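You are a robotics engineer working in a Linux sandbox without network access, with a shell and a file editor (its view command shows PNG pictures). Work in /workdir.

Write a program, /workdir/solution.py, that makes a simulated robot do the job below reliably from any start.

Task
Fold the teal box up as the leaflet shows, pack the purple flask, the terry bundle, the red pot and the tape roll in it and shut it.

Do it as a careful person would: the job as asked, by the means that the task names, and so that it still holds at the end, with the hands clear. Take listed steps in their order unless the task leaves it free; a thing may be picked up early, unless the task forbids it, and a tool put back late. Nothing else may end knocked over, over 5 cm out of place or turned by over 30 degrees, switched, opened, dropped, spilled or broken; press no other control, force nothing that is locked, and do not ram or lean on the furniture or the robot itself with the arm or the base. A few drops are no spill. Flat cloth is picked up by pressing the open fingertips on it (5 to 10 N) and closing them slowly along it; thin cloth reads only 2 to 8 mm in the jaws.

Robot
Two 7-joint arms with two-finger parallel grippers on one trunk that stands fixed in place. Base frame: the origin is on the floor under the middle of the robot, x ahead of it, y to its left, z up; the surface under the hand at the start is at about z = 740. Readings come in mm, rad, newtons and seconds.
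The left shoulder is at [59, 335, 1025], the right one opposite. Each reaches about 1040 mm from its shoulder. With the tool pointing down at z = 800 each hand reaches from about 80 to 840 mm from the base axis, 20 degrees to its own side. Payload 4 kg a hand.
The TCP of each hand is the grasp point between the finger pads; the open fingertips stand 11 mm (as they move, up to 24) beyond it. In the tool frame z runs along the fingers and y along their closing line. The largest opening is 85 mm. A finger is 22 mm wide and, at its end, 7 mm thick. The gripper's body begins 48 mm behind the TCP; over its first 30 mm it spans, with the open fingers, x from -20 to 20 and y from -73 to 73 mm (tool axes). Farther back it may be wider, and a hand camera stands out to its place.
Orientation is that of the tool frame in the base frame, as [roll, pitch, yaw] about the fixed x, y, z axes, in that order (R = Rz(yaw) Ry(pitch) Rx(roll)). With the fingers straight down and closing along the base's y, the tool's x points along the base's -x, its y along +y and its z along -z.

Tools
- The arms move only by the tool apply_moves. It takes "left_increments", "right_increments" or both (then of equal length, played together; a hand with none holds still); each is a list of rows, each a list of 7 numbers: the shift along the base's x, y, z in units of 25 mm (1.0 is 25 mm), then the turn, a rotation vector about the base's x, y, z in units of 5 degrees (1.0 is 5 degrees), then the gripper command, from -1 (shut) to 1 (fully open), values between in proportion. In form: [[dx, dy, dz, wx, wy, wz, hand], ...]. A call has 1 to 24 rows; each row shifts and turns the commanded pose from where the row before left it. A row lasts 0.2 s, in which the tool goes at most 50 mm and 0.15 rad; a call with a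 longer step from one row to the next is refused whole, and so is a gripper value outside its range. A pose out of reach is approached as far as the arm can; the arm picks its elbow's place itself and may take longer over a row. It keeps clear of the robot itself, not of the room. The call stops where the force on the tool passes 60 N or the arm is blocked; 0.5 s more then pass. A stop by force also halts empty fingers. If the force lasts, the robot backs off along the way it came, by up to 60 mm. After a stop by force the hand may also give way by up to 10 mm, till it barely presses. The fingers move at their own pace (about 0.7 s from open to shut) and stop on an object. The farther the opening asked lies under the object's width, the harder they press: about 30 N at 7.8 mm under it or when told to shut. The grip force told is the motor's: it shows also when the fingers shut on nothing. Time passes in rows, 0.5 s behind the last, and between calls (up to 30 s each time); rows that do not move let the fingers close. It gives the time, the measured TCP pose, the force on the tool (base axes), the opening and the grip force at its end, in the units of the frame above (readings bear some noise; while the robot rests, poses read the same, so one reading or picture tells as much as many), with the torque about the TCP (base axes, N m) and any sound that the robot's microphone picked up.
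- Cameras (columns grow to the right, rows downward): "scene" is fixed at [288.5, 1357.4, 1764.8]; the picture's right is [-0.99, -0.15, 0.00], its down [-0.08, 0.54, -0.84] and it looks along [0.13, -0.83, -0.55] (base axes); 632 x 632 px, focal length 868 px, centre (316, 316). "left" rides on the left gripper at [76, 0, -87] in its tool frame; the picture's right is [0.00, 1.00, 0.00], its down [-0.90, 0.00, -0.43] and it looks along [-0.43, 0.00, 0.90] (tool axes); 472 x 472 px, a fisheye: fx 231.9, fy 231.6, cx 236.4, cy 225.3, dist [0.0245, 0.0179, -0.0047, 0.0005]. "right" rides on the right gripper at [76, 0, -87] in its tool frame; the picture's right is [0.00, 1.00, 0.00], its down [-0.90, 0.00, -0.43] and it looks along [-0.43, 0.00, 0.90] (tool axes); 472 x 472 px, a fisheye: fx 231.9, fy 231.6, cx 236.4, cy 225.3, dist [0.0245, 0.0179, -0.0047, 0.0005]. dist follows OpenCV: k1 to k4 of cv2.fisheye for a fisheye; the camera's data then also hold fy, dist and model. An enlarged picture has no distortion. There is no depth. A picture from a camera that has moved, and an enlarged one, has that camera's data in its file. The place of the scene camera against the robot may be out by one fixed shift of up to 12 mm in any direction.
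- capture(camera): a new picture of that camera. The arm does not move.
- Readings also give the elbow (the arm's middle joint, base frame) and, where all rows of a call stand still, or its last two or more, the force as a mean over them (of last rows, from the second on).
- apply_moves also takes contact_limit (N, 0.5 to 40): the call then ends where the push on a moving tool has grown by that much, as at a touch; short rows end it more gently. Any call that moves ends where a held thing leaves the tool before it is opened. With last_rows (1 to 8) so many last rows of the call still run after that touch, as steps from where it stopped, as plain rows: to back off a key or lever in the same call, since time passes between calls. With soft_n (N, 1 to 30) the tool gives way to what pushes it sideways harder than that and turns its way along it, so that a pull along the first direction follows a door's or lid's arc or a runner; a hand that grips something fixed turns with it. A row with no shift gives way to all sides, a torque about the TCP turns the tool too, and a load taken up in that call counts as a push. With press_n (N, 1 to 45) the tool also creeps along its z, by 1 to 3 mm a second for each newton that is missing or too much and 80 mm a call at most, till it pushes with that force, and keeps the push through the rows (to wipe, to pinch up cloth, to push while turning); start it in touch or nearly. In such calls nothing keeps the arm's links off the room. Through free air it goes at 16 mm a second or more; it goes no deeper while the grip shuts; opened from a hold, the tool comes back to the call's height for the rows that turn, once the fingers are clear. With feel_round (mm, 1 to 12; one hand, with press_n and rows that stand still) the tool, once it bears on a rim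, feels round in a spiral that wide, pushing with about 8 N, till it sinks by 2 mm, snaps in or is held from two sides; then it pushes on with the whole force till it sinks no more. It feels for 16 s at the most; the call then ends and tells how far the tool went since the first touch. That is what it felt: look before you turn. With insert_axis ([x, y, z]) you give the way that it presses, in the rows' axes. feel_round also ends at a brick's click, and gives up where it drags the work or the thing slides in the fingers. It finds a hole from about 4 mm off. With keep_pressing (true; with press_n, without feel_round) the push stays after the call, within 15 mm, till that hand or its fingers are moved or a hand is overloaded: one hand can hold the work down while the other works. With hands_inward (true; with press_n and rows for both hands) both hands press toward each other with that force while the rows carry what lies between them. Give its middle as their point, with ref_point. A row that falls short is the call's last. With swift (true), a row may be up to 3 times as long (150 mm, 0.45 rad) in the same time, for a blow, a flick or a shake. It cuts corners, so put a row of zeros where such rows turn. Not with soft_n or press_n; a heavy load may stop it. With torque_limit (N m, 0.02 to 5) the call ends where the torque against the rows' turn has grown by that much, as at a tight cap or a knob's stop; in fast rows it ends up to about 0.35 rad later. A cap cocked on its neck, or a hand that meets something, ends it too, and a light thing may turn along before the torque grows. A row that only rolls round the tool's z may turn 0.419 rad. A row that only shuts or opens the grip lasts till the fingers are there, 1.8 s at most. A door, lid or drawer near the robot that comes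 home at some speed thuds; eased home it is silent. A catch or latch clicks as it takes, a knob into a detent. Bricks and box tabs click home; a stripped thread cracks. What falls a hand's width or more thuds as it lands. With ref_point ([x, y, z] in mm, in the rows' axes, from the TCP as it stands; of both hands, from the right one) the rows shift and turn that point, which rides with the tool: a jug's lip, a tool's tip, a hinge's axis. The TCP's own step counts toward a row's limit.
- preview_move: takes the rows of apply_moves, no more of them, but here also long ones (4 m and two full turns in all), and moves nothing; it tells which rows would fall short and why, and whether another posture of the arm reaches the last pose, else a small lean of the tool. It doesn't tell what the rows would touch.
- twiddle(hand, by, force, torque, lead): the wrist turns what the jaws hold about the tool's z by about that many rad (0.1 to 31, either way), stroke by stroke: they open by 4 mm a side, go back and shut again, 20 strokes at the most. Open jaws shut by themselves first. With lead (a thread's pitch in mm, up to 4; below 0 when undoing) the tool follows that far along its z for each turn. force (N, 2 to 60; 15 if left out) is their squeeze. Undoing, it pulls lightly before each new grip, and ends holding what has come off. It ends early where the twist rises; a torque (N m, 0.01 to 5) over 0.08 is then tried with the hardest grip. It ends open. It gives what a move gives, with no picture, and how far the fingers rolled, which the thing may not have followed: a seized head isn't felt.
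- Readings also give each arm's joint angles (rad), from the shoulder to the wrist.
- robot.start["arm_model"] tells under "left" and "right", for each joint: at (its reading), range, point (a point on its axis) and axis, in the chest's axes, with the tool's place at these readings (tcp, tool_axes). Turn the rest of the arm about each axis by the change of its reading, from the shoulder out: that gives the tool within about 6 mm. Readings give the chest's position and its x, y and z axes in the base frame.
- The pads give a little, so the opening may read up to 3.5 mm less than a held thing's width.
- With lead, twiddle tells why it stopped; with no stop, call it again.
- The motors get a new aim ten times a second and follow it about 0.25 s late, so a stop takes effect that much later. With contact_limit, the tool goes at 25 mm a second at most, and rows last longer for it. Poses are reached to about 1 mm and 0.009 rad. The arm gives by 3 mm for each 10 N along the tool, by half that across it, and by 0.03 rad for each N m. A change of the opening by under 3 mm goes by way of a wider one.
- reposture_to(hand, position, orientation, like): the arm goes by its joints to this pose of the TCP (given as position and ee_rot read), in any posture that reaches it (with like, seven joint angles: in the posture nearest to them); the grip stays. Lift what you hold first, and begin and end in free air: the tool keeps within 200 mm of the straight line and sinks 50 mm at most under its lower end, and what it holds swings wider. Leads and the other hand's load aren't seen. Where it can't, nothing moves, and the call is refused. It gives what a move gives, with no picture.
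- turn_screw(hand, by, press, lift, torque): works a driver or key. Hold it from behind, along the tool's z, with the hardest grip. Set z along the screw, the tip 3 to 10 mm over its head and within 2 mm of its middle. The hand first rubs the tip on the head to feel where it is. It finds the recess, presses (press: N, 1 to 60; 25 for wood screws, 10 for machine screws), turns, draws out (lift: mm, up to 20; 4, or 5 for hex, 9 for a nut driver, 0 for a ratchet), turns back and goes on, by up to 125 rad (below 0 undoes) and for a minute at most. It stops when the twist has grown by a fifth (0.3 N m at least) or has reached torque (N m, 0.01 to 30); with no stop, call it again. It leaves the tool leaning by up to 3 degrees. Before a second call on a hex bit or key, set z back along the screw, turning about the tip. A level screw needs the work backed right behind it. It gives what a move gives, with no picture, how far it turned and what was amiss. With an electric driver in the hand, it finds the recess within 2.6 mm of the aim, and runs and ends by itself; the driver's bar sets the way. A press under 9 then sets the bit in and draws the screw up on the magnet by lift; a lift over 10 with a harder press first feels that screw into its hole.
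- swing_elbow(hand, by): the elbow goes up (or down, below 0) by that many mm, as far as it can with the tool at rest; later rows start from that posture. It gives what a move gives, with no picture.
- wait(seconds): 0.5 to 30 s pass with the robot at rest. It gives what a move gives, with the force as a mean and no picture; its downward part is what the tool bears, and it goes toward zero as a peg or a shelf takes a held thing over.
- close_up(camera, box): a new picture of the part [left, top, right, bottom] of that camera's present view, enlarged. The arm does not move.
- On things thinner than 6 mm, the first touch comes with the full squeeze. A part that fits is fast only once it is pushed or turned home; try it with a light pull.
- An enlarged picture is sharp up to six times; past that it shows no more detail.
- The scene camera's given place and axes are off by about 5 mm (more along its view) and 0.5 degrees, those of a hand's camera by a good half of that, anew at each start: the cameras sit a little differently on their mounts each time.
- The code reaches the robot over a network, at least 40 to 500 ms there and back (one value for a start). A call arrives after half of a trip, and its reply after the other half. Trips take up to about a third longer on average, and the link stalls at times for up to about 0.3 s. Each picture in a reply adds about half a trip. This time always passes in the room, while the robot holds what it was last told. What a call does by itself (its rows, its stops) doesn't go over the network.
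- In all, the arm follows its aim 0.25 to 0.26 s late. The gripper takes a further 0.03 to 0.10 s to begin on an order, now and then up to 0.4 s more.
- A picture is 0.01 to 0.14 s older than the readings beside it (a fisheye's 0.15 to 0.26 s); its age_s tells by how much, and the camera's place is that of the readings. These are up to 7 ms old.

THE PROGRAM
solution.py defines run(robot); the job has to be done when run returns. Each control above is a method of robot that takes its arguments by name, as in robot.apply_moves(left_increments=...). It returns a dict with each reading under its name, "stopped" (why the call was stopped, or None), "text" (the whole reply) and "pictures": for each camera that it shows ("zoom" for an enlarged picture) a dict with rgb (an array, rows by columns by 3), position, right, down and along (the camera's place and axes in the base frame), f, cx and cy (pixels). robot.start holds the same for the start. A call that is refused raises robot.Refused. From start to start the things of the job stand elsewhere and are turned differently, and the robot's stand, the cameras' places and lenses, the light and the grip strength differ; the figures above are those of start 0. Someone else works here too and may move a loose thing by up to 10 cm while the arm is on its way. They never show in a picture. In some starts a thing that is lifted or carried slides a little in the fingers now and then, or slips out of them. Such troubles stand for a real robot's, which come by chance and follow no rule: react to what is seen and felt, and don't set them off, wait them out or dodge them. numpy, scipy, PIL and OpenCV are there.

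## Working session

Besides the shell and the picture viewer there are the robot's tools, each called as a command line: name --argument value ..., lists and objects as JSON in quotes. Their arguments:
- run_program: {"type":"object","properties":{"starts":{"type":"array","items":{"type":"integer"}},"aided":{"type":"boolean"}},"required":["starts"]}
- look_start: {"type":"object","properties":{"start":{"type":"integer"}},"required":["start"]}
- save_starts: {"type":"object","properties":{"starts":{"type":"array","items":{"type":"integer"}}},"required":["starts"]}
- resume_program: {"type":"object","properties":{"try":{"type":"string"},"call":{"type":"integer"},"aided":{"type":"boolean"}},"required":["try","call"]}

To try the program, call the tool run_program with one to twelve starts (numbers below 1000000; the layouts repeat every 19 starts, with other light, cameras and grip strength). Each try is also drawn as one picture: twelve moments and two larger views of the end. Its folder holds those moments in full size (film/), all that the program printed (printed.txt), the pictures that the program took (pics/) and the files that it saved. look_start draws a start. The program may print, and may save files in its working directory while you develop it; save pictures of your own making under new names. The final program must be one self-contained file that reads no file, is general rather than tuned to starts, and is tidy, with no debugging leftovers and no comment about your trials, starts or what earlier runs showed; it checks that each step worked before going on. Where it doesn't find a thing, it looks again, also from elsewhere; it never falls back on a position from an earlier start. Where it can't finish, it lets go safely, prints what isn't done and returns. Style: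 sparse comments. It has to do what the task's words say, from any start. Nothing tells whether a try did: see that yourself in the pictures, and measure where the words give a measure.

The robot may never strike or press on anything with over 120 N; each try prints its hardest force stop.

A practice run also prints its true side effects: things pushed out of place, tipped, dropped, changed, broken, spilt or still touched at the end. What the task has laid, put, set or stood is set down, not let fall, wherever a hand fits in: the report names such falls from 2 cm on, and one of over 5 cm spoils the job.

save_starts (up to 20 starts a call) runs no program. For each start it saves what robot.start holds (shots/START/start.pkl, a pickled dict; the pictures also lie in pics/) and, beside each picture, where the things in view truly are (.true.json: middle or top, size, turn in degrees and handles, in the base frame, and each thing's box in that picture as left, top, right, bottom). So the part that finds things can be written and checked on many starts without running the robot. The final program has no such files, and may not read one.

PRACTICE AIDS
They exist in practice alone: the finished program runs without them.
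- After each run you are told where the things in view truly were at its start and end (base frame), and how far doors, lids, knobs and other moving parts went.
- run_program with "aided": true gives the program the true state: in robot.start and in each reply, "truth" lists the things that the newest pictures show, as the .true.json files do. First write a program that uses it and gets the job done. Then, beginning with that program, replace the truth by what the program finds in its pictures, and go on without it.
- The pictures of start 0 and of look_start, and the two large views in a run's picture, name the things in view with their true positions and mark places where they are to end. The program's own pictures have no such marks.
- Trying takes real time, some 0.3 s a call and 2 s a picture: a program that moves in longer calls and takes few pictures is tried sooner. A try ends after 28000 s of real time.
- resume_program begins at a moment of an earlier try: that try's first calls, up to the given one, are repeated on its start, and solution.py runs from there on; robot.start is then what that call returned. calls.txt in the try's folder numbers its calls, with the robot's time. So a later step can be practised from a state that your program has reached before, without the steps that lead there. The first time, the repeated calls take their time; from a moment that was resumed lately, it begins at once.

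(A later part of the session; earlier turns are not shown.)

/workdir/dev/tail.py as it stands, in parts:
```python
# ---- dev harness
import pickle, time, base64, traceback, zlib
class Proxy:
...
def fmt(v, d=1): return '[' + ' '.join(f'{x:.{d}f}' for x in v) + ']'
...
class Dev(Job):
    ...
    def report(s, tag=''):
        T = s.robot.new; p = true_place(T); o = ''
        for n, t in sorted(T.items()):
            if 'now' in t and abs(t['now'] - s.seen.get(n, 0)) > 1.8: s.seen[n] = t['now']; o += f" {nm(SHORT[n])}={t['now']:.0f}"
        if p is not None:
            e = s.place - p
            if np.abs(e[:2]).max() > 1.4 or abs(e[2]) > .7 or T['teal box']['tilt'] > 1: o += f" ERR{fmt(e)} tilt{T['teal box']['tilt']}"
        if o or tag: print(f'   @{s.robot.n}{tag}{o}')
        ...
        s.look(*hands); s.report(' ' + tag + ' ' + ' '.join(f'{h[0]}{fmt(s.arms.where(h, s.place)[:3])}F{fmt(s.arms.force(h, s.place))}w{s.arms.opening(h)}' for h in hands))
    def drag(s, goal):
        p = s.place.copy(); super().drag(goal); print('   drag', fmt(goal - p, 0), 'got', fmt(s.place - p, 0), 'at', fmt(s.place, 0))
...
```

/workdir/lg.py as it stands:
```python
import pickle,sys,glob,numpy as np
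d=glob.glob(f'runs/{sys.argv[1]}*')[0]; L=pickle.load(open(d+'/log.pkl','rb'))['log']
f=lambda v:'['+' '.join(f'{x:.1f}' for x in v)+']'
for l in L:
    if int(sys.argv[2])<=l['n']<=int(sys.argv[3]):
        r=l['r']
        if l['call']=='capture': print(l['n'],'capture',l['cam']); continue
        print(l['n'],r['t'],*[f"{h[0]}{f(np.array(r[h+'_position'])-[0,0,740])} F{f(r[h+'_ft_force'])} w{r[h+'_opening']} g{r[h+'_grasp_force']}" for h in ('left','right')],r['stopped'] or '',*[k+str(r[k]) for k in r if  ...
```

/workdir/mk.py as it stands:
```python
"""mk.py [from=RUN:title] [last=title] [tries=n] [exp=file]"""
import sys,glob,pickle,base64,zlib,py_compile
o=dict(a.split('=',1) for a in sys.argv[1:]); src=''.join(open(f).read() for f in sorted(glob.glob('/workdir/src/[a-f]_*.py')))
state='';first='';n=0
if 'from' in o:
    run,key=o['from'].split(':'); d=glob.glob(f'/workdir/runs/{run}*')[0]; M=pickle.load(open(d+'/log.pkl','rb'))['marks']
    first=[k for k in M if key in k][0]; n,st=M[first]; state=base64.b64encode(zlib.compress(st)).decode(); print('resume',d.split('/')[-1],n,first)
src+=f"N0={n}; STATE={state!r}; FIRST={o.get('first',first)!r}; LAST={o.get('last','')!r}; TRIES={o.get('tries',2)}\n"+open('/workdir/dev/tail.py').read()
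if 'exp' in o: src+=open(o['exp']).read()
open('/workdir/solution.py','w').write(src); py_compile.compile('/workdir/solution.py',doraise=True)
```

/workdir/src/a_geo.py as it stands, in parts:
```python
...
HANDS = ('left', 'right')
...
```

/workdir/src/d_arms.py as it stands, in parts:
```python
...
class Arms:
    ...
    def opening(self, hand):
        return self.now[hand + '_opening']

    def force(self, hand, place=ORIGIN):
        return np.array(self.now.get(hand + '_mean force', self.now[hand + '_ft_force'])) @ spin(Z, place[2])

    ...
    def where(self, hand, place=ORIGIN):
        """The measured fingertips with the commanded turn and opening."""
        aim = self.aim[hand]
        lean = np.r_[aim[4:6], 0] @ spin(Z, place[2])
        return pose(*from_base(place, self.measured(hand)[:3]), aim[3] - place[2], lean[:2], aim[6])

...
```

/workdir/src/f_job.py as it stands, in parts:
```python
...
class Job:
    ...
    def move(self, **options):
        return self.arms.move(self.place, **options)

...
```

View /workdir/runs/031_start3/film.png

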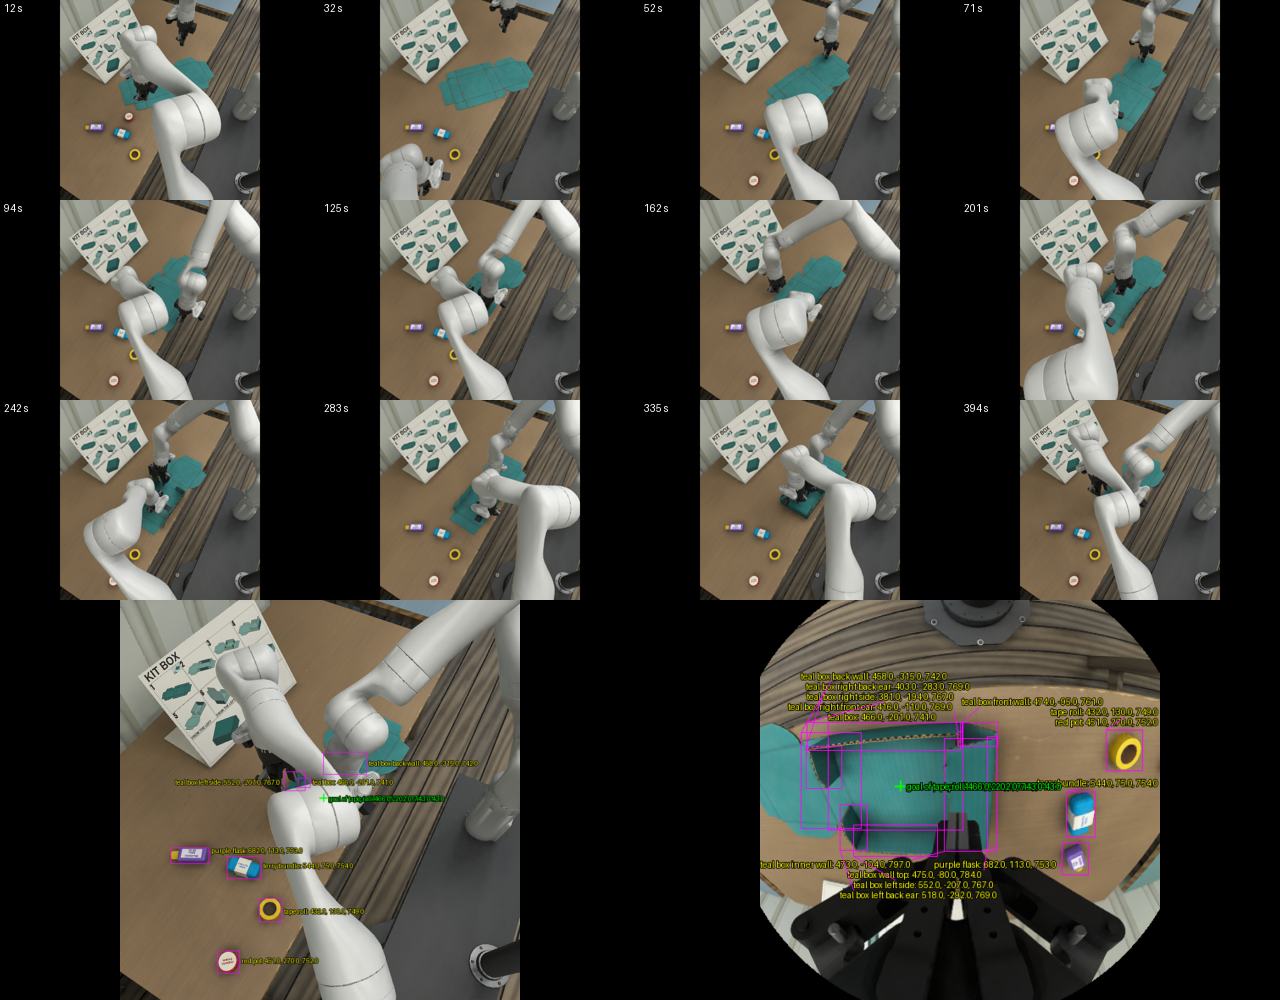

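```bash
cd /workdir && python3 lg.py 031 130 170; ls runs/031_start3 runs/031_start3/film; cat dev/ops.py | head -150
```

```text
130 303.4 l[542.0 -100.5 119.6] F[0.1 0.8 -1.1] w51.9 g0.0 r[457.4 -242.9 28.1] F[-0.1 1.0 28.8] w0.3 g27.8 
131 305.4 l[476.7 -53.4 143.4] F[-0.2 0.4 0.6] w10.3 g0.1 r[457.4 -243.0 28.1] F[-0.1 1.2 28.0] w0.3 g28.1 
132 306.6 l[476.7 -53.4 143.4] F[-0.4 0.0 -0.2] w10.3 g0.0 r[457.4 -243.0 28.1] F[-0.2 1.1 27.5] w0.3 g27.7 
133 capture left
134 309.2 l[484.6 9.5 27.4] F[-0.2 0.0 0.4] w0.0 g29.6 r[457.4 -243.0 28.1] F[0.1 1.1 26.9] w0.3 g28.1 
135 314.7 l[482.3 -16.3 81.4] F[0.6 5.7 1.7] w0.0 g27.5 r[457.4 -243.3 28.1] F[0.2 1.1 27.9] w0.3 g27.8 
136 316.2 l[481.4 -24.9 93.3] F[0.2 5.7 2.5] w0.0 g27.4 r[457.4 -243.3 28.1] F[-0.7 0.4 27.1] w0.3 g27.8 
137 318.9 l[483.4 11.9 25.1] F[0.0 0.7 0.0] w0.0 g29.1 r[457.4 -243.3 28.1] F[-0.3 0.1 27.0] w0.3 g28.0 
138 324.4 l[475.6 -70.4 111.5] F[0.1 1.4 0.7] w0.0 g27.9 r[457.3 -243.3 28.2] F[-0.6 -0.4 28.4] w0.3 g28.0 
139 327.1 l[474.6 -86.0 108.4] F[0.2 1.0 -1.2] w0.0 g27.8 r[457.3 -243.3 28.2] F[-1.0 -0.3 28.4] w0.3 g27.5 
140 332.7 l[468.4 -144.9 80.0] F[-1.4 -0.6 10.1] w0.0 g27.8 r[457.3 -243.4 28.2] F[0.4 1.0 27.7] w0.3 g27.9 
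141 334.6 l[468.4 -144.7 79.6] F[-1.5 -1.9 10.4] w0.0 g28.6 r[457.3 -243.3 28.2] F[-2.0 -0.1 27.2] w0.3 g28.1 
142 338.9 l[478.6 -30.5 154.4] F[0.1 -0.8 -0.8] w0.0 g29.6 r[457.3 -243.3 28.2] F[-0.8 -0.3 26.9] w0.3 g27.7 
143 342.6 l[480.2 -12.6 87.6] F[-0.6 0.0 -0.9] w40.6 g0.1 r[457.3 -243.3 28.2] F[0.6 1.4 27.5] w0.3 g27.8 
144 347.4 l[471.9 -113.4 63.5] F[0.6 1.4 2.7] w71.1 g0.4 r[457.4 -243.4 28.2] F[0.1 -0.3 27.3] w0.3 g28.2 
145 349.3 l[469.9 -123.2 48.8] F[0.1 -1.2 3.4] w44.9 g0.7 r[457.4 -243.4 28.2] F[-0.2 -0.1 27.4] w0.3 g28.1 
146 351.5 l[470.3 -122.3 45.6] F[-0.7 0.4 9.1] w20.4 g8.4 r[457.4 -243.4 28.2] F[0.2 -0.5 27.0] w0.3 g28.1 
147 353.0 l[470.2 -121.2 45.9] F[-0.8 -3.1 9.7] w19.0 g29.9 r[457.4 -243.4 28.2] F[-0.3 -0.2 28.0] w0.3 g27.2 
148 355.2 l[470.3 -120.5 46.5] F[0.0 -3.6 6.5] w17.4 g12.9 r[457.4 -243.3 28.2] F[-0.5 0.0 26.7] w0.3 g28.5 
149 358.3 l[528.6 -128.4 47.8] F[-2.3 -2.4 0.7] w34.0 g1.2 r[457.4 -243.3 28.2] F[-0.5 0.2 28.2] w0.3 g28.4 
150 360.3 l[528.5 -125.4 47.2] F[-2.0 -4.5 0.0] w16.8 g10.1 r[457.4 -243.2 28.2] F[0.1 0.2 28.1] w0.3 g28.0 
151 361.6 l[530.7 -123.0 48.4] F[1.0 0.1 0.8] w16.8 g9.3 r[457.4 -244.3 43.1] F[0.2 -0.4 -0.1] w0.3 g30.4 
152 363.1 l[530.3 -123.5 48.0] F[-0.3 0.9 0.8] w16.8 g9.6 r[456.9 -244.6 144.4] F[-0.7 1.1 -0.2] w0.3 g30.8 
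153 368.7 l[530.3 -123.5 48.2] F[-0.1 0.3 0.4] w16.2 g7.6 r[366.4 -223.4 153.8] F[-0.1 0.7 -0.7] w0.3 g29.8 
154 374.0 l[530.3 -123.4 48.2] F[0.1 0.5 0.2] w16.2 g7.7 r[415.7 -111.6 89.6] F[0.6 -0.9 0.3] w0.3 g30.5 
155 377.1 l[530.0 -123.2 47.4] F[0.8 -0.6 -0.2] w16.2 g7.9 r[416.3 -112.9 79.5] F[0.3 -1.0 33.0] w0.3 g28.1 
156 379.2 l[530.3 -122.3 47.5] F[-0.4 -3.2 0.4] w15.2 g33.8 r[416.2 -112.9 79.7] F[-0.2 -0.8 34.3] w0.3 g27.7 
157 380.7 l[530.4 -121.0 48.8] F[0.7 -0.2 1.5] w15.5 g4.4 r[416.2 -112.7 79.7] F[0.8 0.0 33.1] w0.3 g27.9 
158 382.2 l[530.4 -120.9 48.8] F[-1.2 1.6 2.0] w14.6 g29.5 r[416.2 -112.9 79.8] F[-0.2 -0.7 33.2] w0.3 g27.9 
159 385.4 l[530.3 -120.7 47.1] F[1.6 1.9 -0.2] w15.7 g4.0 r[416.2 -112.7 79.8] F[0.0 -0.9 33.4] w0.3 g28.4 
160 386.9 l[530.3 -120.9 47.2] F[-0.2 2.2 0.6] w13.9 g38.3 r[416.2 -112.9 80.0] F[-0.3 -1.3 35.0] w0.3 g28.1 
161 388.5 l[530.1 -121.3 48.6] F[0.0 0.8 1.5] w13.9 g1.1 r[416.2 -112.8 80.0] F[0.4 -1.3 34.3] w0.3 g27.5 
162 391.0 l[530.0 -121.5 48.1] F[-0.3 -0.1 1.1] w14.4 g1.5 r[416.6 -111.8 124.3] F[0.4 -0.5 0.0] w0.3 g30.6 
163 392.3 l[530.0 -121.8 46.3] F[-0.3 -1.1 1.6] w39.9 g0.8 r[416.3 -112.0 123.6] F[0.1 0.6 0.2] w0.3 g30.2 
164 393.8 l[530.0 -120.8 152.6] F[-0.5 0.3 -1.1] w39.9 g0.0 r[416.1 -111.9 153.8] F[0.2 0.0 0.3] w0.3 g30.7 
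runs/031_start3:
calls.txt
film
film.png
log.pkl
pics
printed.txt
solution.py

runs/031_start3/film:
00_12s.png
01_32s.png
02_52s.png
03_71s.png
04_94s.png
05_125s.png
06_162s.png
07_201s.png
08_242s.png
09_283s.png
10_335s.png
11_394s.png

MODEL = {'left': {'at': [-0.54524, 0.64699, -1.1479, 1.54025, 0.59952, 1.3446, 2.47715], 'range': [[-3.05433, 3.05433], [-2.19911, 2.19911], [-3.05433, 3.05433], [0.03491, 2.53073], [-3.05433, 3.05433], [-2.04204, 2.04204], [-3.05433, 3.05433]], 'point': [[60.0, 330.0, -128.4], [57.2, 334.6, 0.0], [162.3, 405.8, 167.9], [268.2, 467.0, 339.2], [425.7, 337.3, 296.3], [507.0, 273.6, 272.7], [507.1, 273.3, 105.2]], 'axis': [[0.0, 0.0, -1.0], [-0.5187, 0.855, 0.0], [0.5154, 0.3127, 0.7979], [0.4093, 0.7282, -0.5497], [0.7683, -0.6, -0.2229], [0.6156, 0.7881, 0.0004], [0.0014, -0.0006, -1.0]], 'slides': [False, False, False, False, False, False, False], 'tcp': [507.3, 273.2, -36.8], 'tool_axes': [[-1.0, -0.0012, -0.0014], [-0.0012, 1.0, -0.0006], [0.0014, -0.0006, -1.0]]}, 'right': {'at': [0.01518, 0.36634, -0.6634, 1.4858, 0.22707, 1.36747, 2.44992], 'range': [[-3.05433, 3.05433], [-2.19911, 2.19911], [-3.05433, 3.05433], [0.03491, 2.53073], [-3.05433, 3.05433], [-2.04204, 2.04204], [-3.05433, 3.05433]], 'point': [[60.0, -330.0, -128.4], [60.1, -335.4, 0.0], [135.5, -340.6, 196.4], [207.1, -334.5, 394.3], [360.5, -199.3, 353.6], [440.3, -132.9, 332.2], [440.2, -132.8, 164.7]], 'axis': [[0.0, 0.0, 1.0], [-0.0151, 0.9999, 0.0], [-0.3581, -0.0054, -0.9337], [-0.5867, 0.7792, 0.2205], [-0.7541, -0.625, 0.2019], [-0.6381, 0.7699, 0.0], [0.0, 0.0, 1.0]], 'slides': [False, False, False, False, False, False, False], 'tcp': [440.2, -132.8, 22.7], 'tool_axes': [[-1.0, -0.0003, 0.0], [-0.0003, 1.0, 0.0], [0.0, 0.0, -1.0]]}}
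def at(q, x=0., y=0., z=0.):
    q = np.array(q, float); q[:3] -= orient(q[3:6]) @ [x, y, z]; return q
def up(q, d):
    q = np.array(q, float); q[2] += d; return q
def e(a): return np.array([np.cos(np.radians(a)), np.sin(np.radians(a))])
PIV = {'left side': (84, 0), 'right side': (-84, 0), 'front wall': (0, 89), 'back wall': (0, -89)}
def locate(b, cams='right'):
    T = {}
    for c in cams.split():
        for t in b.robot.capture(camera=c)['truth']: T[t['name'].replace('teal box ', '')] = t
    b.T.update(T); t = b.T['teal box']
    A = [(0, 0)] + [p for n, p in PIV.items() if n in T]; B = [t['centre'][:2]] + [T[n]['pivot'][:2] for n in PIV if n in T]
    if 'lid' in T and abs(b.T['back wall']['now']) < 2: A.append((0, -140)); B.append(T['lid']['pivot'][:2])
    A = np.array(A, float); B = np.array(B, float); a = (A - A.mean(0)) @ [1, 1j]; c = (B - B.mean(0)) @ [1, 1j]
    y = t['yaw'] % 360 - 180; th = np.degrees(np.angle((c * a.conj()).sum() + 8000 * np.exp(1j * np.radians(y))))
    o = B.mean(0) - (rot(Z, th)[:2, :2] @ A.mean(0)); b.setbox(o, th); print('  box', o.round(1), round(th, 1), 't', b.last.get('t'))
def give(b, h):
    m = MODEL[h]; R = np.eye(3); t = np.array(b.last['chest position'], float); J = []; tip = b.pose(h)
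    for a, p, q0, q in zip(m['axis'], m['point'], m['at'], b.last[h + '_joint angles']):
        J.append(np.cross(R @ a, tip[:3] - R @ p - t))
        Ri = Rot.from_rotvec(np.array(a) * (q - q0)).as_matrix(); t = t + R @ (p - Ri @ p); R = R @ Ri
    J = np.array(J); z = orient(tip[3:6])[:, 2]
    b.C[h] = J.T @ J / 1e6 + .18 * np.eye(3) + .12 * np.outer(z, z)
def loaded(b, h, q, push):
    q = np.array(q, float); q[:3] += b.C[h] @ push; return q
def hold(b, h, q, force, bias=(0, 0)):
    b.go(**{h: [up(q, 80), up(q, 5)]}); give(b, h)
    F = b.Rb @ [bias[0], bias[1], -1]; force = min(force, 27 / np.linalg.norm(b.C[h] @ F)); b.held = q
    b.go(**{h: [q] + [loaded(b, h, q, F * force)] * 2}, step=5); b.show(f'hold{force:.0f}', [h])
def release(b, h, d=100):
    q = b.pose(h); q[3:] = b.cmd[h][3:]
    b.go(**{h: [q, up(q, 12), up(q, 40), up(q, d)]}, step=14)

def fold_side(b, su, v=40):
    h = 'right'; az = 0 if su > 0 else 180; L = 51; preload = 13
    b.go(right=b.P(su * 160, v, 130, az))
    hold(b, 'left', b.P(-40 * su, v, 3, 0 if su < 0 else -180, -8 * su, 20), 38, (.25 * su, 0))
    F = lambda s, z: b.P(su * (84 + s + 11), v, z, az)
    b.go(right=[F(L + 6, 70), F(L + 6, 4)])
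    b.go(right=[F(L + 6, -2.5), F(L + 1, -2.5)] + [F(L - preload, -2.5)] * 3, step=3); b.show('in')
    b.go(right=[F(L * e(a)[0] - preload, L * e(a)[1] + 3) for a in (0, 5, 10, 15, 20, 25, 30, 34, 34, 34)], step=3); b.show('arc', [h])
    b.go(right=[F(L * .9, L * .55), F(L + 6, L * .5), F(L + 6, 2)], step=8)
    def push(a):
        c, s = e(a)
        if a <= 90: return F(L * c - np.interp(a, [15, 35, 70], [9, 7, 2]), max(1.5 + L * s - 9 + 2 * c, 1.5))
        r = L - 9; return F(r * c - 2 * s, 1.5 + r * s + np.interp(a, [90, 160], [0, 1]) * c)
    b.go(right=F(L * .96 - 9, 2), step=5)
    b.go(right=[push(a) for a in np.arange(15, 146, 5)] + [push(145)] * 2); b.show('push', [h])
    b.robot.wait(seconds=12)
    b.go(right=[push(a) for a in np.arange(145, 94, -10)] + [F(22, L - 9), F(22, 110)]); b.angles(h)

def fold_ear(b, su, sv, gap=13, z=11):
    h = 'left' if sv > 0 else 'right'
    F = lambda u, v, z, w: b.P(su * (u + w / 2), sv * v, z, 90 * sv, 0, 8 * sv, w)
    b.go(**{h: [F(125, 141, 90, 10), F(125, 141, z, 10)]})
    b.go(**{h: [F(99, 141, z, 20), F(76, 136, z, 30), F(76, 136, z, 30)]}, step=7); b.show('start', [h]); b.angles(h)
    b.go(**{h: [F(60, 120, z, 46), F(50, 102, z, 54), F(44, 90, z, 54), F(44, 75, z + 5, 54), F(48, 62, z + 10, 50)]}, step=7); b.show('round', [h]); b.angles(h)
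    z += 14
    b.go(**{h: [F(87 - w, 62, z, w) for w in (36, 30, 24, 18, gap, gap, gap, gap)]}); b.show('pinch', [h]); b.angles(h)
    b.go(**{h: [F(87 - w, 62, z, w) for w in (25, 35)] + [F(44, 62, z, 52), F(44, 80, z, 52), F(44, 105, z, 52), F(44, 105, 100, 52)]}, step=12); b.angles(h)

def chain(a1, a2, r=48):
    return np.array([89, 1.5]) + 51.3 * e(a1) + 6.7 * e(a1 + a2 / 2) + r * e(a1 + a2)
def front_a(b):
    h = 'left'; F = lambda v, z: b.P(0, v + 11, z, 90)
    b.go(left=[F(201, 90), F(201, 4)])
    b.go(left=[F(201, -2), F(196, -2)] + [F(189, -2)] * 2 + [F(*(chain(a, min(a, 14)) - [6, 1] )) for a in (1, 3, 6, 10, 14, 18, 22, 26, 30, 34)], step=5)
    b.go(left=[F(*(chain(a, 14) - [1, 0])) for a in (26, 18)] + [F(203, 25), F(203, 1.5)], step=10); b.angles(h)
    b.go(left=[F(188, 1.5)] + [F(*(chain(a, min(a, 20)) - [np.interp(a, [20, 60], [6, 1]), 13])) for a in range(8, 69, 4)] + [F(105, 85)] * 2, step=7); b.show('up', [h]); b.angles(h)
    b.go(left=[F(*(chain(a, c, 38) + 2 * e(a + c - 90) - [3, 0])) for a, c in [(75, 20), (85, 20)] + [(90, c) for c in range(22, 105, 8)]] + [F(50, 48)] * 2, step=8); b.show('over', [h]); b.angles(h)
    b.robot.wait(seconds=3)
    b.go(left=[F(55, 70), F(75, 82), F(100, 85), F(135, 80), F(160, 80), F(160, 130)], step=12); b.angles(h)
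def front_b(b):
    h = 'left'; F = lambda v, z, w, l=12: at(b.P(0, v, z, 0, 0, l, w), 0, w / 2 * np.sign(orient([0, 0, 0])[1, 1]) * -1)
    b.go(left=[F(165, 130, 40), F(165, 70, 40)])
    b.go(left=[F(130, 72, 50), F(100, 76, 60), F(70, 76, 66), F(56, 66, 70), F(52, 54, 70), F(52, 54, 70)], step=8); b.show('flat', [h]); b.angles(h)
    b.go(left=[F(52, 42, 66, 8), F(54, 32, 56, 4), F(58, 26, 44, 2), F(58, 26, 44, 2)], step=5); b.show('down', [h]); b.angles(h)
    b.go(left=[F(91 - w, z, w, 0) for w, z in ((30, 22), (24, 18), (18, 16), (18, 16), (18, 16))]); b.show('near', [h]); b.angles(h)
    b.go(left=[F(86, 16, 0, 0)] * 5); b.show('pinch', [h]); b.angles(h)
    b.go(left=[F(86 - 15, 16, 30, 0)] * 4); b.angles(h)

def fold_flat(b, hinge, n, L, az, final, dwell, N=17., top=32):
    h = 'right'; hinge = np.array(hinge, float); n = np.array(n, float); nb = b.Rb @ np.r_[n, 0]
    F = lambda s, z, fi=0., fz=0.: loaded(b, h, b.P(*(hinge + n * (s + 11)), z, az), -nb * fi + Z * fz)
    give(b, h); b.go(right=[F(L + 6, 70), F(L + 6, 4)]); give(b, h)
    b.go(right=[F(L + 6, 0, 0, -3), F(L, 0, 1, -3)] + [F(L, 0, N + 2, -4)] * 3, step=3); b.show('in')
    def arc(a):
        c, s = e(a); T = min(a / 15, 1) * 220 / L
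        return F(L * c + 1.5 * s, 1.5 + L * s - 1.5 * c, N * c + T * s, T * c - N * s)
    b.go(right=[arc(a) for a in np.arange(0, top + 1, 4)] + [arc(top)] * 2, step=3); b.show('arc', [h]); b.angles(h)
    if np.linalg.norm(b.force(h)) < 4: print('SLIP'); return
    b.go(right=[F(L * .9, L * .45), F(L + 6, L * .4), F(L + 6, 1.5)], step=8); b.angles(h)
    def push(a):
        c, s = e(a); T = 220 / L
        if a <= 90: return F(L * c + 1.5 * s, max(1.5 + L * s - 9, 1), np.interp(a, [10, 35, 70], [13, 9, 5]), 0)
        r = L - 9; return F(r * c + 1.5 * s, 1.5 + r * s - 1.5 * c, T * s, T * c)
    b.go(right=[F(L, 1), push(10)], step=5)
    b.go(right=[push(a) for a in np.arange(15, final + 1, 5)] + [push(final)] * 2); b.show('push', [h]); b.angles(h)
    if dwell: b.robot.wait(seconds=dwell)
    b.go(right=[push(a) for a in np.arange(final, 94, -10)] + [F(26, L - 9), F(26, 110)]); b.angles(h)

def lidpt(a1, a2, s=168., a3=0., r=0.):
    return (np.array([89, 1.5]) + 51 * e(a1) + s * e(a1 + a2) + r * e(a1 + a2 + a3)) * [-1, 1]
def grip_front(b):
    b.go(left=[b.P(0, 95, 110, 0, 0, 20, 36), b.P(0, 86, 30, 0, 0, 10, 36)])
    b.go(left=[b.P(0, 86, 30, 0, 0, 0, 20)] + [b.P(0, 86, 30, 0, 0, 0, 0)] * 3); b.show('grip', ['left'])
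def raise_lid(b, f0=65):
    h = 'right'
    F = lambda a1, a2, a3, r, w: b.P(0, *lidpt(a1, a2, 168, a3, r), 180, 0, a1 + a2 + a3 - 90, w)
    b.go(right=[F(0, 0, f0, 110, 36), F(0, 0, f0, 20, 36)]); b.go(right=[F(0, 0, f0, 20, 0)] * 3); b.show('flap', [h])
    b.go(right=[F(a, 0, np.interp(a, [0, 35, 90], [f0, f0, 20]), 20, 0) for a in range(5, 91, 5)] + [F(90, 0, 20, 20, 0)] * 2); b.show('up'); b.angles(h)
    b.robot.wait(seconds=4)
    b.go(right=[F(a, 0, np.interp(a, [55, 90], [50, 20]), 20, 0) for a in range(85, 54, -5)]); b.show('back', [h])
    b.go(right=[F(55, 0, 50, 20, 40)] * 3 + [F(55, 0, 50, 90, 40)]); b.angles('right left')
def shut(b):
    h = 'right'; give(b, h)
    G = lambda d, w: b.P(-50 - d * .68, 86, 38 + d * .73, -180, -43, 0, w)
    b.go(left=[G(60, 30), G(0, 30)]); b.go(left=[G(0, 0)] * 3); b.show('grip', ['left'])
    def F(a1, a2, s, lam, w, fn=0.):
        p = lidpt(a1, a2, s) - 1.5 * e(a1 + a2 + 90) * [-1, 1]; n = e(a1 + a2 + 90) * [-1, 1]
        return loaded(b, h, at(b.P(0, *p, 180, 0, -lam, w), 0, w / 2 + 5), b.Rb @ np.r_[0, n * fn])
    b.go(right=[b.P(0, -350, 240, 180, 0, -45), F(30, 0, 150, 55, 0)])
    b.go(right=[F(a, np.interp(a, [50, 90], [0, 10]), 150, np.interp(a, [30, 90], [55, 40]), 0) for a in range(35, 91, 5)]); b.show('upright'); b.angles('right left')
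    b.go(right=[F(90, a, np.interp(a, [10, 40], [150, 70]), 45, np.interp(a, [10, 40], [0, 78]), 2) for a in range(15, 46, 5)] + [F(90, 45, 70, 48, 78, 3)] * 2); b.show('45'); give(b, h); b.angles('right left')
    b.go(right=[F(90, 52, 70, 44, 78, 3)] * 2); b.angles('right left')
    b.go(left=[G(0, 26)] * 2 + [G(45, 26), up(G(45, 0), 10) + np.r_[b.Rb @ [0, 70, 0], 0, 0, 0, 0], b.P(-40, 170, 90, -90, 0, 15, 0), b.P(0, 160, 72, -90, 0, 10, 0)]); b.angles('right left')
    b.go(right=[F(90, a, 70, np.interp(a, [45, 72], [48, 33]), 78, 3) for a in (55, 60, 65, 70, 72, 72)]); b.show('72'); b.angles('right left')
    L = lambda v, z, l=0: b.P(0, v + 11, z, -90, 0, l)
    b.go(left=[L(115, 64), L(90, 60), L(75, 59), L(75, 59)], step=6); b.show('tuck'); b.angles('right left')
    b.go(right=[F(90, a, 70, 31, 78, 7) for a in (75, 78, 81, 81, 81)], left=[L(76, 58), L(78, 58), L(80, 58)]); b.show('81'); b.angles('right left')
    b.go(left=[L(100, 62), L(100, 110), L(40, 110, 10), L(40, 85, 10)]); b.angles('right left')
    b.go(left=[L(45, 48, 10)] * 3, right=F(90, 89, 70, 29, 78, 3), step=4); b.show('press'); b.angles('right left')
    b.go(right=[b.rel(h, [0, -10, 15]), b.rel(h, [0, -50, 100])]); b.angles('right left')
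    b.go(left=[L(45, 70, 10), L(100, 150, 10)], step=8); b.angles('right left'); b.robot.wait(seconds=20); b.angles('right left scene')
```

```bash
cd /workdir && grep -l click runs/*/printed.txt; for r in $(grep -l click runs/0[12]*/printed.txt | head -3); do echo == $r; cut -c1-230 $r | head -40; d=$(dirname $r); sed -n '/^def run/,$p' $d/solution.py | cut -c1-250 | head -30; done
```

```text
runs/023_start2/printed.txt
runs/031_start3/printed.txt
== runs/023_start2/printed.txt
  box [509.7 -83.5] 1.4 t 236.3
     front_wall=90 inner_wall=121 Lback_ear=90 Lfront_ear=90 Lside=88 Rback_ear=90 Rside=88 wall_top=50 | box [0. 1. 1.] 0 0
press | l [55.5 83.0 24.0] e[0.5 -1.0 -0.0] a0.3 F[0.9 -0.4 -0.2] w13.2 | r [-50.1 85.5 58.7] e[-0.1 0.5 2.7] a0.4 F[-1.0 -0.4 5.1] w0.0 
      | box [ 0. -1.  2.] 1 0
press | l [55.6 83.0 23.8] e[0.6 -1.0 -0.2] a0.4 F[1.5 0.5 0.0] w13.2 | r [-50.0 85.9 58.0] e[-0.0 0.9 6.0] a0.1 F[-0.7 -0.5 10.3] w0.0 
     wall_top=52 | box [ 0. -1.  2.] 1 0
press | l [55.5 83.1 23.8] e[0.5 -0.9 -0.2] a0.4 F[1.5 0.6 -0.2] w13.1 | r [-49.9 86.4 57.5] e[0.1 1.4 9.5] a0.1 F[-1.7 -1.7 17.1] w0.0 
     inner_wall=117 wall_top=55 | box [ 0. -1.  2.] 1 0
press | l [55.4 83.3 24.0] e[0.4 -0.7 -0.0] a0.4 F[1.0 1.4 -0.1] w13.1 | r [-49.9 86.9 57.1] e[0.1 1.9 13.1] a0.1 F[-2.9 -2.6 22.2] w0.0 
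     inner_wall=113 wall_top=60 | box [ 0. -1.  2.] 0 1
press | l [55.3 83.5 24.1] e[0.3 -0.5 0.1] a0.4 F[1.5 2.2 0.1] w13.1 | r [-49.7 86.6 56.3] e[0.3 1.6 16.3] a0.2 F[-4.6 -3.9 27.7] w0.0 
     inner_wall=103 wall_top=71 | box [ 0. -1.  2.] 0 1
pinch | l [55.3 85.0 24.7] e[0.3 -1.0 0.7] a0.4 F[2.0 0.0 0.1] w9.5 | r [-49.5 86.5 56.1] e[0.5 1.5 16.1] a0.2 F[-4.7 -4.5 28.4] w0.0 
     inner_wall=107 wall_top=74 | box [ 0. -1.  3.] 0 1
  !! ['heard: click, click']
loose | l [55.0 86.0 24.4] e[0.0 -0.0 0.4] a0.1 F[-0.1 -0.1 0.0] w14.6 | r [-49.2 87.7 55.3] e[0.8 2.7 15.3] a0.2 F[-3.8 -2.0 26.8] w0.0 
     back_wall=-2 inner_wall=98 wall_top=81 | box [ 0. -0.  5.] 0 2
     back_wall=-0 | box [ 0. -1.  2.] 0 0
      | box [ 0. -1.  2.] 0 0
def run(robot):
    b = Bot(robot); P = b.P; locate(b, 'left'); b.axis = [0, .2, -.98]; h = 'left'
    b.go(left=[P(55, 80, 24, 0, 10, 0, 36)], step=8)
    b.go(left=[P(55, 84, 24, 0, 10, 0, 14)] * 4); b.angles(h)
    release(b, 'right', 120)
    b.go(right=P(-90, 0, 130, -90, -10, 0)); b.go(right=P(-90, 0, 130, 180, -10, 0))
    b.go(right=[P(-50, 85, 100, 180, -10, 0), P(-50, 85, 66, 180, -10, 0)])
    for z in (56, 52, 48, 44, 40):
        b.go(right=[P(-50, 85, z, 180, -10, 0)] * 3, step=2); b.show('press'); b.angles(h)
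    b.go(left=[P(55, 86, 24, 0, 10, 0, 0)] * 4); b.show('pinch'); b.angles(h)
    b.go(left=[P(55, 86, 24, 0, 10, 0, 14)] * 4); b.show('loose'); b.angles(h)
    b.go(right=[P(-50, 85, 66, 180, -10, 0), P(-50, 85, 100, 180, -10, 0)], step=8); b.angles(h)
    b.go(left=[P(55, 80, 24, 0, 10, 0, 60)] * 4); b.angles(h)
```

```bash
cd /workdir && for r in $(grep -l wall_top runs/0[12]*/printed.txt | head -8); do echo == $r; grep -E "wall_top|inner_wall|^(flat|down|near|pinch|over|up|loose|push|sq)" $r | cut -c1-150 | sed 's/| r .*//; s/| box.*//' | head -34; done
```

```text
== runs/017_start2/printed.txt
push 
push 
     front_wall=1 Lback_ear=-1 Lfront_ear=-1 Lside=83 Rback_ear=4 Rfront_ear=-1 Rside=84 wall_top=1 
pinch 
     front_wall=1 Lback_ear=-1 Lfront_ear=-1 Lside=83 Rback_ear=4 Rfront_ear=-1 Rside=89 wall_top=1 
     front_wall=1 Lback_ear=-1 Lfront_ear=-1 Lside=83 Rback_ear=4 Rfront_ear=-1 Rside=84 wall_top=1 
     front_wall=1 Lback_ear=2 Lfront_ear=-1 Lside=83 Rback_ear=4 Rfront_ear=-1 Rside=84 wall_top=1 
pinch 
     front_wall=1 Lback_ear=2 Lfront_ear=-1 Lside=84 Rfront_ear=-1 Rside=84 wall_top=1 
     front_wall=1 Lback_ear=2 Lfront_ear=-1 Lside=83 Rfront_ear=-1 Rside=84 wall_top=1 
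     back_wall=1 front_wall=-3 inner_wall=1 Lback_ear=2 Lfront_ear=-1 Lside=83 Rback_ear=2 Rfront_ear=14 Rside=108 wall_top=2 
pinch | l [-77.5 70.4 26.9] e[2.0 8.4 -0.1] a0.7 F[-0.2 12.4 3.1] w32.4 
     inner_wall=1 Lback_ear=2 Lfront_ear=-1 Lside=83 Rback_ear=2 Rfront_ear=13 Rside=94 
     inner_wall=1 Lback_ear=2 Lfront_ear=-1 Lside=83 Rback_ear=2 Rfront_ear=2 Rside=84 
     inner_wall=1 Lback_ear=2 Lfront_ear=128 Lside=82 Rback_ear=2 Rfront_ear=2 Rside=84 wall_top=1 
pinch | l [78.6 62.0 26.5] e[-0.9 0.0 -0.5] a0.3 F[0.1 -0.0 0.7] w13.2 
     inner_wall=1 Lback_ear=2 Lfront_ear=161 Lside=88 Rback_ear=2 Rfront_ear=2 Rside=84 wall_top=1 
     inner_wall=1 Lback_ear=2 Lfront_ear=86 Lside=81 Rback_ear=2 Rfront_ear=2 Rside=84 wall_top=1 
     inner_wall=5 Lback_ear=2 Lfront_ear=86 Lside=81 Rback_ear=2 Rfront_ear=2 Rside=74 wall_top=-2 
     inner_wall=5 Lback_ear=2 Lfront_ear=86 Lside=81 Rback_ear=2 Rfront_ear=2 Rside=74 wall_top=-2 
up | l [0.3 113.9 95.1] e[0.3 0.1 -0.3] a0.3 F[-0.7 0.3 0.2] w0.3 
     inner_wall=5 Lback_ear=2 Lfront_ear=86 Lside=81 Rback_ear=3 Rfront_ear=2 Rside=74 wall_top=-2 
over | l [-0.3 54.4 56.2] e[-0.3 0.3 -0.5] a0.3 F[0.3 -0.4 0.6] w0.3 
     inner_wall=5 Lback_ear=2 Lfront_ear=86 Lside=81 Rback_ear=3 Rfront_ear=2 Rside=74 wall_top=-2 
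     inner_wall=5 Lback_ear=2 Lfront_ear=86 Lside=81 Rback_ear=3 Rfront_ear=2 Rside=74 wall_top=-2 
== runs/018_start2/printed.txt
pinch 
pinch 
pinch | l [-80.4 61.9 25.5] e[-0.4 -0.1 0.5] a0.2 F[-0.2 -0.3 0.0] w12.5 
pinch | l [80.5 61.2 25.3] e[0.5 -0.8 0.3] a0.3 F[1.0 -0.1 1.0] w11.8 
     front_wall=27 inner_wall=14 wall_top=19 
     front_wall=6 inner_wall=-1 wall_top=4 
up | l [-1.4 112.2 95.5] e[-1.4 -1.7 0.1] a0.1 F[-0.3 0.6 -0.6] w0.0 
     front_wall=8 wall_top=8 
over | l [-1.7 52.2 56.2] e[-1.7 -1.9 -0.5] a0.1 F[0.2 -0.6 -1.0] w0.0 
== runs/019_start2/printed.txt
up | l [0.6 126.7 80.8] e[0.6 0.7 -1.2] a0.2 F[0.0 0.6 -0.8] w0.0 
     front_wall=5 inner_wall=-2 Lback_ear=90 Lfront_ear=89 Lside=82 Rback_ear=90 Rfront_ear=88 Rside=81 wall_top=6 
over | l [0.0 61.4 46.9] e[0.0 0.4 -1.1] a0.2 F[0.6 0.1 -0.1] w0.0 
flat | l [0.1 86.7 46.0] e[0.1 0.5 -0.8] a0.4 F[0.5 0.1 -0.4] w70.4 
down | l [0.1 80.6 24.7] e[0.1 0.6 -0.6] a0.2 F[-0.3 0.1 0.2] w44.2 
near | l [0.4 82.2 15.3] e[0.4 0.2 -0.7] a0.3 F[-0.0 0.2 0.2] w18.3 
pinch | l [0.2 86.3 15.6] e[0.2 0.3 -0.4] a0.4 F[0.2 -0.1 -0.0] w0.0 
== runs/020_start2/printed.txt
     front_wall=7 Lback_ear=90 Lfront_ear=89 Lside=82 Rback_ear=90 Rfront_ear=88 Rside=81 wall_top=6 
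up | l [0.4 117.1 85.0] e[0.4 1.1 -0.0] a0.1 F[0.9 1.5 0.7] w0.0 
     front_wall=72 inner_wall=6 wall_top=14 
over | l [0.9 55.7 56.7] e[0.9 -5.3 8.7] a0.8 F[-2.2 -3.4 15.1] w0.0 
     front_wall=91 inner_wall=40 Lfront_ear=106 Lside=83 Rfront_ear=105 Rside=83 wall_top=52 
     front_wall=50 inner_wall=20 Lfront_ear=89 Rfront_ear=88 wall_top=28 
flat | l [1.2 86.4 47.5] e[1.2 0.2 0.8] a0.6 F[-0.2 0.5 2.5] w70.8 
     front_wall=91 inner_wall=37 Lfront_ear=97 Rfront_ear=97 wall_top=55 
down | l [1.5 74.7 31.4] e[1.5 -5.3 6.2] a1.1 F[-0.3 -3.3 7.8] w46.4 
     front_wall=89 inner_wall=89 Lfront_ear=90 Rfront_ear=90 wall_top=44 
near | l [1.6 81.5 26.1] e[1.6 -0.5 10.1] a0.6 F[-3.7 4.1 21.8] w19.9 
     inner_wall=109 Lside=86 Rside=86 wall_top=50 
pinch | l [1.7 86.1 20.4] e[1.7 0.1 4.4] a0.3 F[-0.1 2.5 10.4] w9.4 
     front_wall=90 inner_wall=120 wall_top=59 
     inner_wall=112 wall_top=50 
== runs/021_start2/printed.txt
pinch | l [0.5 86.4 29.1] e[0.5 0.4 -0.9] a0.3 F[-0.5 -2.3 0.0] w9.2 
     front_wall=91 inner_wall=122 Lback_ear=90 Lfront_ear=90 Lside=88 Rback_ear=90 Rfront_ear=90 Rside=88 wall_top=58 
down | l [0.6 86.4 28.8] e[0.6 0.4 16.8] a0.1 F[-8.0 5.2 28.8] w9.2 
     inner_wall=120 wall_top=59 
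     front_wall=89 inner_wall=112 wall_top=47 
pinch | l [0.7 86.5 21.4] e[0.7 0.5 -0.6] a0.3 F[0.4 -1.9 0.3] w9.2 
     inner_wall=122 wall_top=58 
down | l [0.9 86.5 21.2] e[0.9 0.5 17.2] a0.4 F[-7.5 5.8 28.8] w9.2 
     wall_top=60 
     inner_wall=115 wall_top=48 
     front_wall=87 inner_wall=98 wall_top=45 
== runs/022_start2/printed.txt
     front_wall=90 inner_wall=119 Lback_ear=90 Lfront_ear=90 Lside=87 Rback_ear=90 Rside=87 wall_top=52 
pinch | l [54.3 85.1 23.4] e[-0.7 -0.9 -0.6] a0.7 F[-0.9 0.1 -0.3] w8.9 
     inner_wall=121 wall_top=58 
loose | l [55.3 84.9 23.4] e[0.3 -1.1 -0.6] a0.4 F[0.1 -0.1 -0.2] w15.5 
     inner_wall=118 wall_top=52 
     front_wall=58 inner_wall=72 Lside=84 Rside=83 wall_top=30 
== runs/023_start2/printed.txt
     front_wall=90 inner_wall=121 Lback_ear=90 Lfront_ear=90 Lside=88 Rback_ear=90 Rside=88 wall_top=50 
     wall_top=52 
     inner_wall=117 wall_top=55 
     inner_wall=113 wall_top=60 
     inner_wall=103 wall_top=71 
pinch | l [55.3 85.0 24.7] e[0.3 -1.0 0.7] a0.4 F[2.0 0.0 0.1] w9.5 
     inner_wall=107 wall_top=74 
loose | l [55.0 86.0 24.4] e[0.0 -0.0 0.4] a0.1 F[-0.1 -0.1 0.0] w14.6 
     back_wall=-2 inner_wall=98 wall_top=81 
== runs/024_start2/printed.txt
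     inner_wall=99 Lback_ear=90 Lside=89 Rback_ear=90 Rside=89 wall_top=80 
push 
push 
```

```bash
cd /workdir && python3 - <<'E'
t=open('dev/tail.py').read()
t=t.replace("    def drag(s, goal):",'''    def move(s, **kw):
        r = super().move(**kw)
        if TRACE:
            s.robot.new = {}
            for c in TRACE.split(','): s.robot.capture(camera=c)
            s.report(' L%d ' % sys._getframe(1).f_lineno + ' '.join(f'{h[0]}{fmt(s.arms.where(h, s.place)[:3])}F{fmt(s.arms.force(h, s.place), 0)}w{s.arms.opening(h)}' for h in HANDS if h in kw))
        return r
    def drag(s, goal):''').replace("import pickle,","import sys, pickle,")
open('dev/tail.py','w').write(t)
m=open('mk.py').read()
m=m.replace("""TRIES={o.get('tries',2)}""","""TRIES={o.get('tries',2)}; TRACE={o.get('trace','')!r}""")
open('mk.py','w').write(m)
E
python3 mk.py from=031:front\ wall tries=1 trace=left last='fold the near wing'
```

```text
resume 031_start3 133 fold the front wall
```

resume_program --try "031_start3" --call 133 --aided true

```text
start 3: the program ran to its end; ended at 392 s after 54 calls; force stops 0; side effects: none; picture: runs/032_start3/film.png
truly, at the start (base frame, mm): teal box middle [550.0, -269.0, 741.0], turned 138.0 degrees; purple flask middle [682.0, 113.0, 753.0], turned 28.0 degrees; teal box inside top [549.0, -270.0, 743.0], turned 138.0 degrees; terry bundle middle [544.0, 75.0, 754.0], turned 12.0 degrees; red pot middle [562.0, -18.0, 752.0], turned 38.0 degrees; tape roll middle [432.0, 130.0, 749.0], turned -147.0 degrees; teal box back wall middle [473.0, -354.0, 741.0], turned to -0.0 degrees (shut 90.0, open 0.0); teal box right back ear middle [392.0, -280.0, 741.0], turned to 0.0 degrees (shut 90.0, open 0.0); teal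 box right side middle [468.0, -195.0, 741.0], turned to 0.0 degrees (shut 90.0, open 0.0); teal box lid middle [399.0, -435.0, 741.0], turned to -0.0 degrees (shut 90.0, open 0.0); teal box right lid wing middle [323.0, -371.0, 741.0], turned to 0.0 degrees (shut 90.0, open 0.0); teal box left back ear middle [554.0, -427.0, 741.0], turned to 0.0 degrees (shut 90.0, open 0.0); teal box left side middle [631.0, -342.0, 741.0], turned to -0.0 degrees (shut 90.0, open 0.0); teal box front wall middle [627.0, -184.0, 741.0], turned to -0.0 degrees (shut 90.0, open 0.0); teal box right front ear middle [546.0, -110.0, 741.0], turned to -0.0 degrees (shut 90.0, open 0.0); teal box left lid wing middle [471.0, -504.0, 741.0], turned to 0.0 degrees (shut 90.0, open 0.0)
truly, at the end (base frame, mm): teal box middle [601.0, -219.0, 742.0], turned 150.0 degrees; purple flask middle [682.0, 113.0, 753.0], turned 28.0 degrees; teal box inside top [600.0, -220.0, 743.0], turned 150.0 degrees; terry bundle middle [544.0, 75.0, 754.0], turned 12.0 degrees; red pot middle [448.0, 269.0, 752.0], turned 35.0 degrees; tape roll middle [432.0, 130.0, 749.0], turned -147.0 degrees; teal box right side middle [505.0, -165.0, 741.0], turned to -0.0 degrees (shut 90.0, open 0.0); teal box right front ear middle [562.0, -65.0, 742.0], turned to 0.1 degrees (shut 90.0, open 0.0); teal box front wall middle [657.0, -119.0, 742.0], turned to 0.0 degrees (shut 90.0, open 0.0); teal box right back ear middle [449.0, -264.0, 742.0], turned to 0.0 degrees (shut 90.0, open 0.0); teal box wall top middle [671.0, -94.0, 742.0], turned to -0.0 degrees (shut 90.0, open 0.0); teal box inner wall middle [685.0, -69.0, 742.0], turned to -0.0 degrees (shut 90.0, open 0.0); teal box back wall middle [544.0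, -319.0, 742.0], turned to 0.0 degrees (shut 90.0, open 0.0); teal box left side middle [696.0, -273.0, 742.0], turned to 0.0 degrees (shut 90.0, open 0.0); teal box left front ear middle [752.0, -173.0, 742.0], turned to -0.0 degrees (shut 90.0, open 0.0); teal box right lid wing middle [402.0, -368.0, 742.0], turned to 0.1 degrees (shut 90.0, open 0.0)
truly, parts that move: teal box back wall turns from 90 (shut) to 0 (open) degrees: -0 at the start, -0 to 0.1 on the way, 0 at the end; teal box right back ear turns from 90 (shut) to 0 (open) degrees: 0 at the start, 0 to 0.1 on the way, 0 at the end; teal box right side turns from 90 (shut) to 0 (open) degrees: 0 at the start, -0.1 to 0.1 on the way, -0 at the end; teal box lid turns from 90 (shut) to 0 (open) degrees: -0 at the start, -0.1 to -0 on the way, -0 at the end; teal box right lid wing turns from 90 (shut) to 0 (open) degrees: 0 at the start, 0 to 0.1 on the way, 0.1 at the end; teal box left back ear turns from 90 (shut) to 0 (open) degrees: 0 at the start, 0 to 0.1 on the way, 0 at the end; teal box left side turns from 90 (shut) to 0 (open) degrees: -0 at the start, -0 to -0 on the way, 0 at the end; teal box front wall turns from 90 (shut) to 0 (open) degrees: -0 at the start, -0 to -0 on the way, 0 at the end
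fold the front wall @133 t0
   @135 L854 l[1.7 211.6 20.2]F[-0 0 -1]w0.0 e+-=0 e--=0 e-+=0 s-=-0 ERR[-137.8 17.1 24.4] tilt0
   @138 L855 l[0.2 173.7 84.2]F[0 -0 0]w0.0 ERR[-137.8 17.1 24.4] tilt0
   @140 L857 l[0.1 214.3 16.2]F[0 0 -0]w0.0 ERR[-137.8 17.1 24.4] tilt0
   @143 L858 l[-0.5 116.7 99.6]F[1 1 -1]w0.0 s+=0 ERR[-137.8 17.0 24.4] tilt0
   @146 L861 l[-0.8 61.6 62.5]F[0 -0 0]w0.0 ERR[-137.8 17.0 24.4] tilt0
   @148 L863 l[0.0 172.3 144.4]F[0 0 -0]w0.0 ERR[-137.8 17.0 24.4] tilt0
   @150 L869 l[-0.6 185.1 79.6]F[0 -1 0]w40.1 ERR[-137.8 17.1 24.4] tilt0
   @152 L870 l[0.2 86.6 60.7]F[-1 0 -0]w70.1 ERR[-137.8 17.1 24.4] tilt0
   @154 L871 l[0.4 80.0 39.8]F[-0 -0 0]w44.4 ERR[-137.8 17.1 24.4] tilt0
   @156 L872 l[-0.5 82.6 29.9]F[-0 -0 0]w18.2 ERR[-137.8 17.1 24.4] tilt0
   @158 L873 l[-0.8 86.2 30.1]F[0 -0 0]w0.0 ERR[-137.8 17.1 24.4] tilt0
   @160 L874 l[-0.4 86.4 30.2]F[0 0 -0]w13.7 ERR[-137.8 17.1 24.4] tilt0
   @162 L884 l[54.4 80.5 37.9]F[0 -0 0]w34.1 ERR[-137.8 17.1 24.4] tilt0
   @164 L885 l[54.9 84.7 38.4]F[0 0 -0]w14.1 ERR[-137.8 17.1 24.4] tilt0
   @169 L887 r[-51.3 84.9 65.7]F[1 -0 0]w0.0 e++=-0 ERR[-137.4 17.2 24.1] tilt0
   @171 L888 r[-55.3 80.7 39.6]F[0 0 0]w0.0 ERR[-137.4 17.2 24.1] tilt0
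   @173 L890 l[55.4 86.5 38.4]F[-0 0 0]w0.3 ERR[-137.4 17.2 24.1] tilt0
   @175 L891 l[55.3 86.4 38.2]F[-0 -0 0]w13.8 ERR[-137.4 17.2 24.1] tilt0
   @177 L890 l[55.4 86.4 38.4]F[0 0 0]w0.0 ERR[-137.4 17.2 24.1] tilt0
   @179 L891 l[55.3 86.4 38.2]F[-0 -0 0]w14.0 ERR[-137.4 17.2 24.1] tilt0
   @181 L890 l[55.4 86.5 38.4]F[-0 0 -0]w0.1 ERR[-137.4 17.2 24.1] tilt0
   @183 L891 l[55.3 86.4 38.2]F[-0 -0 0]w14.1 ERR[-137.4 17.2 24.1] tilt0
   @185 L894 r[-51.6 84.5 100.4]F[-0 1 0]w0.0 ERR[-137.4 17.2 24.1] tilt0
  TROUBLE the tabs did not click home @ 186 fold_front [911]
end 187 391.6
```

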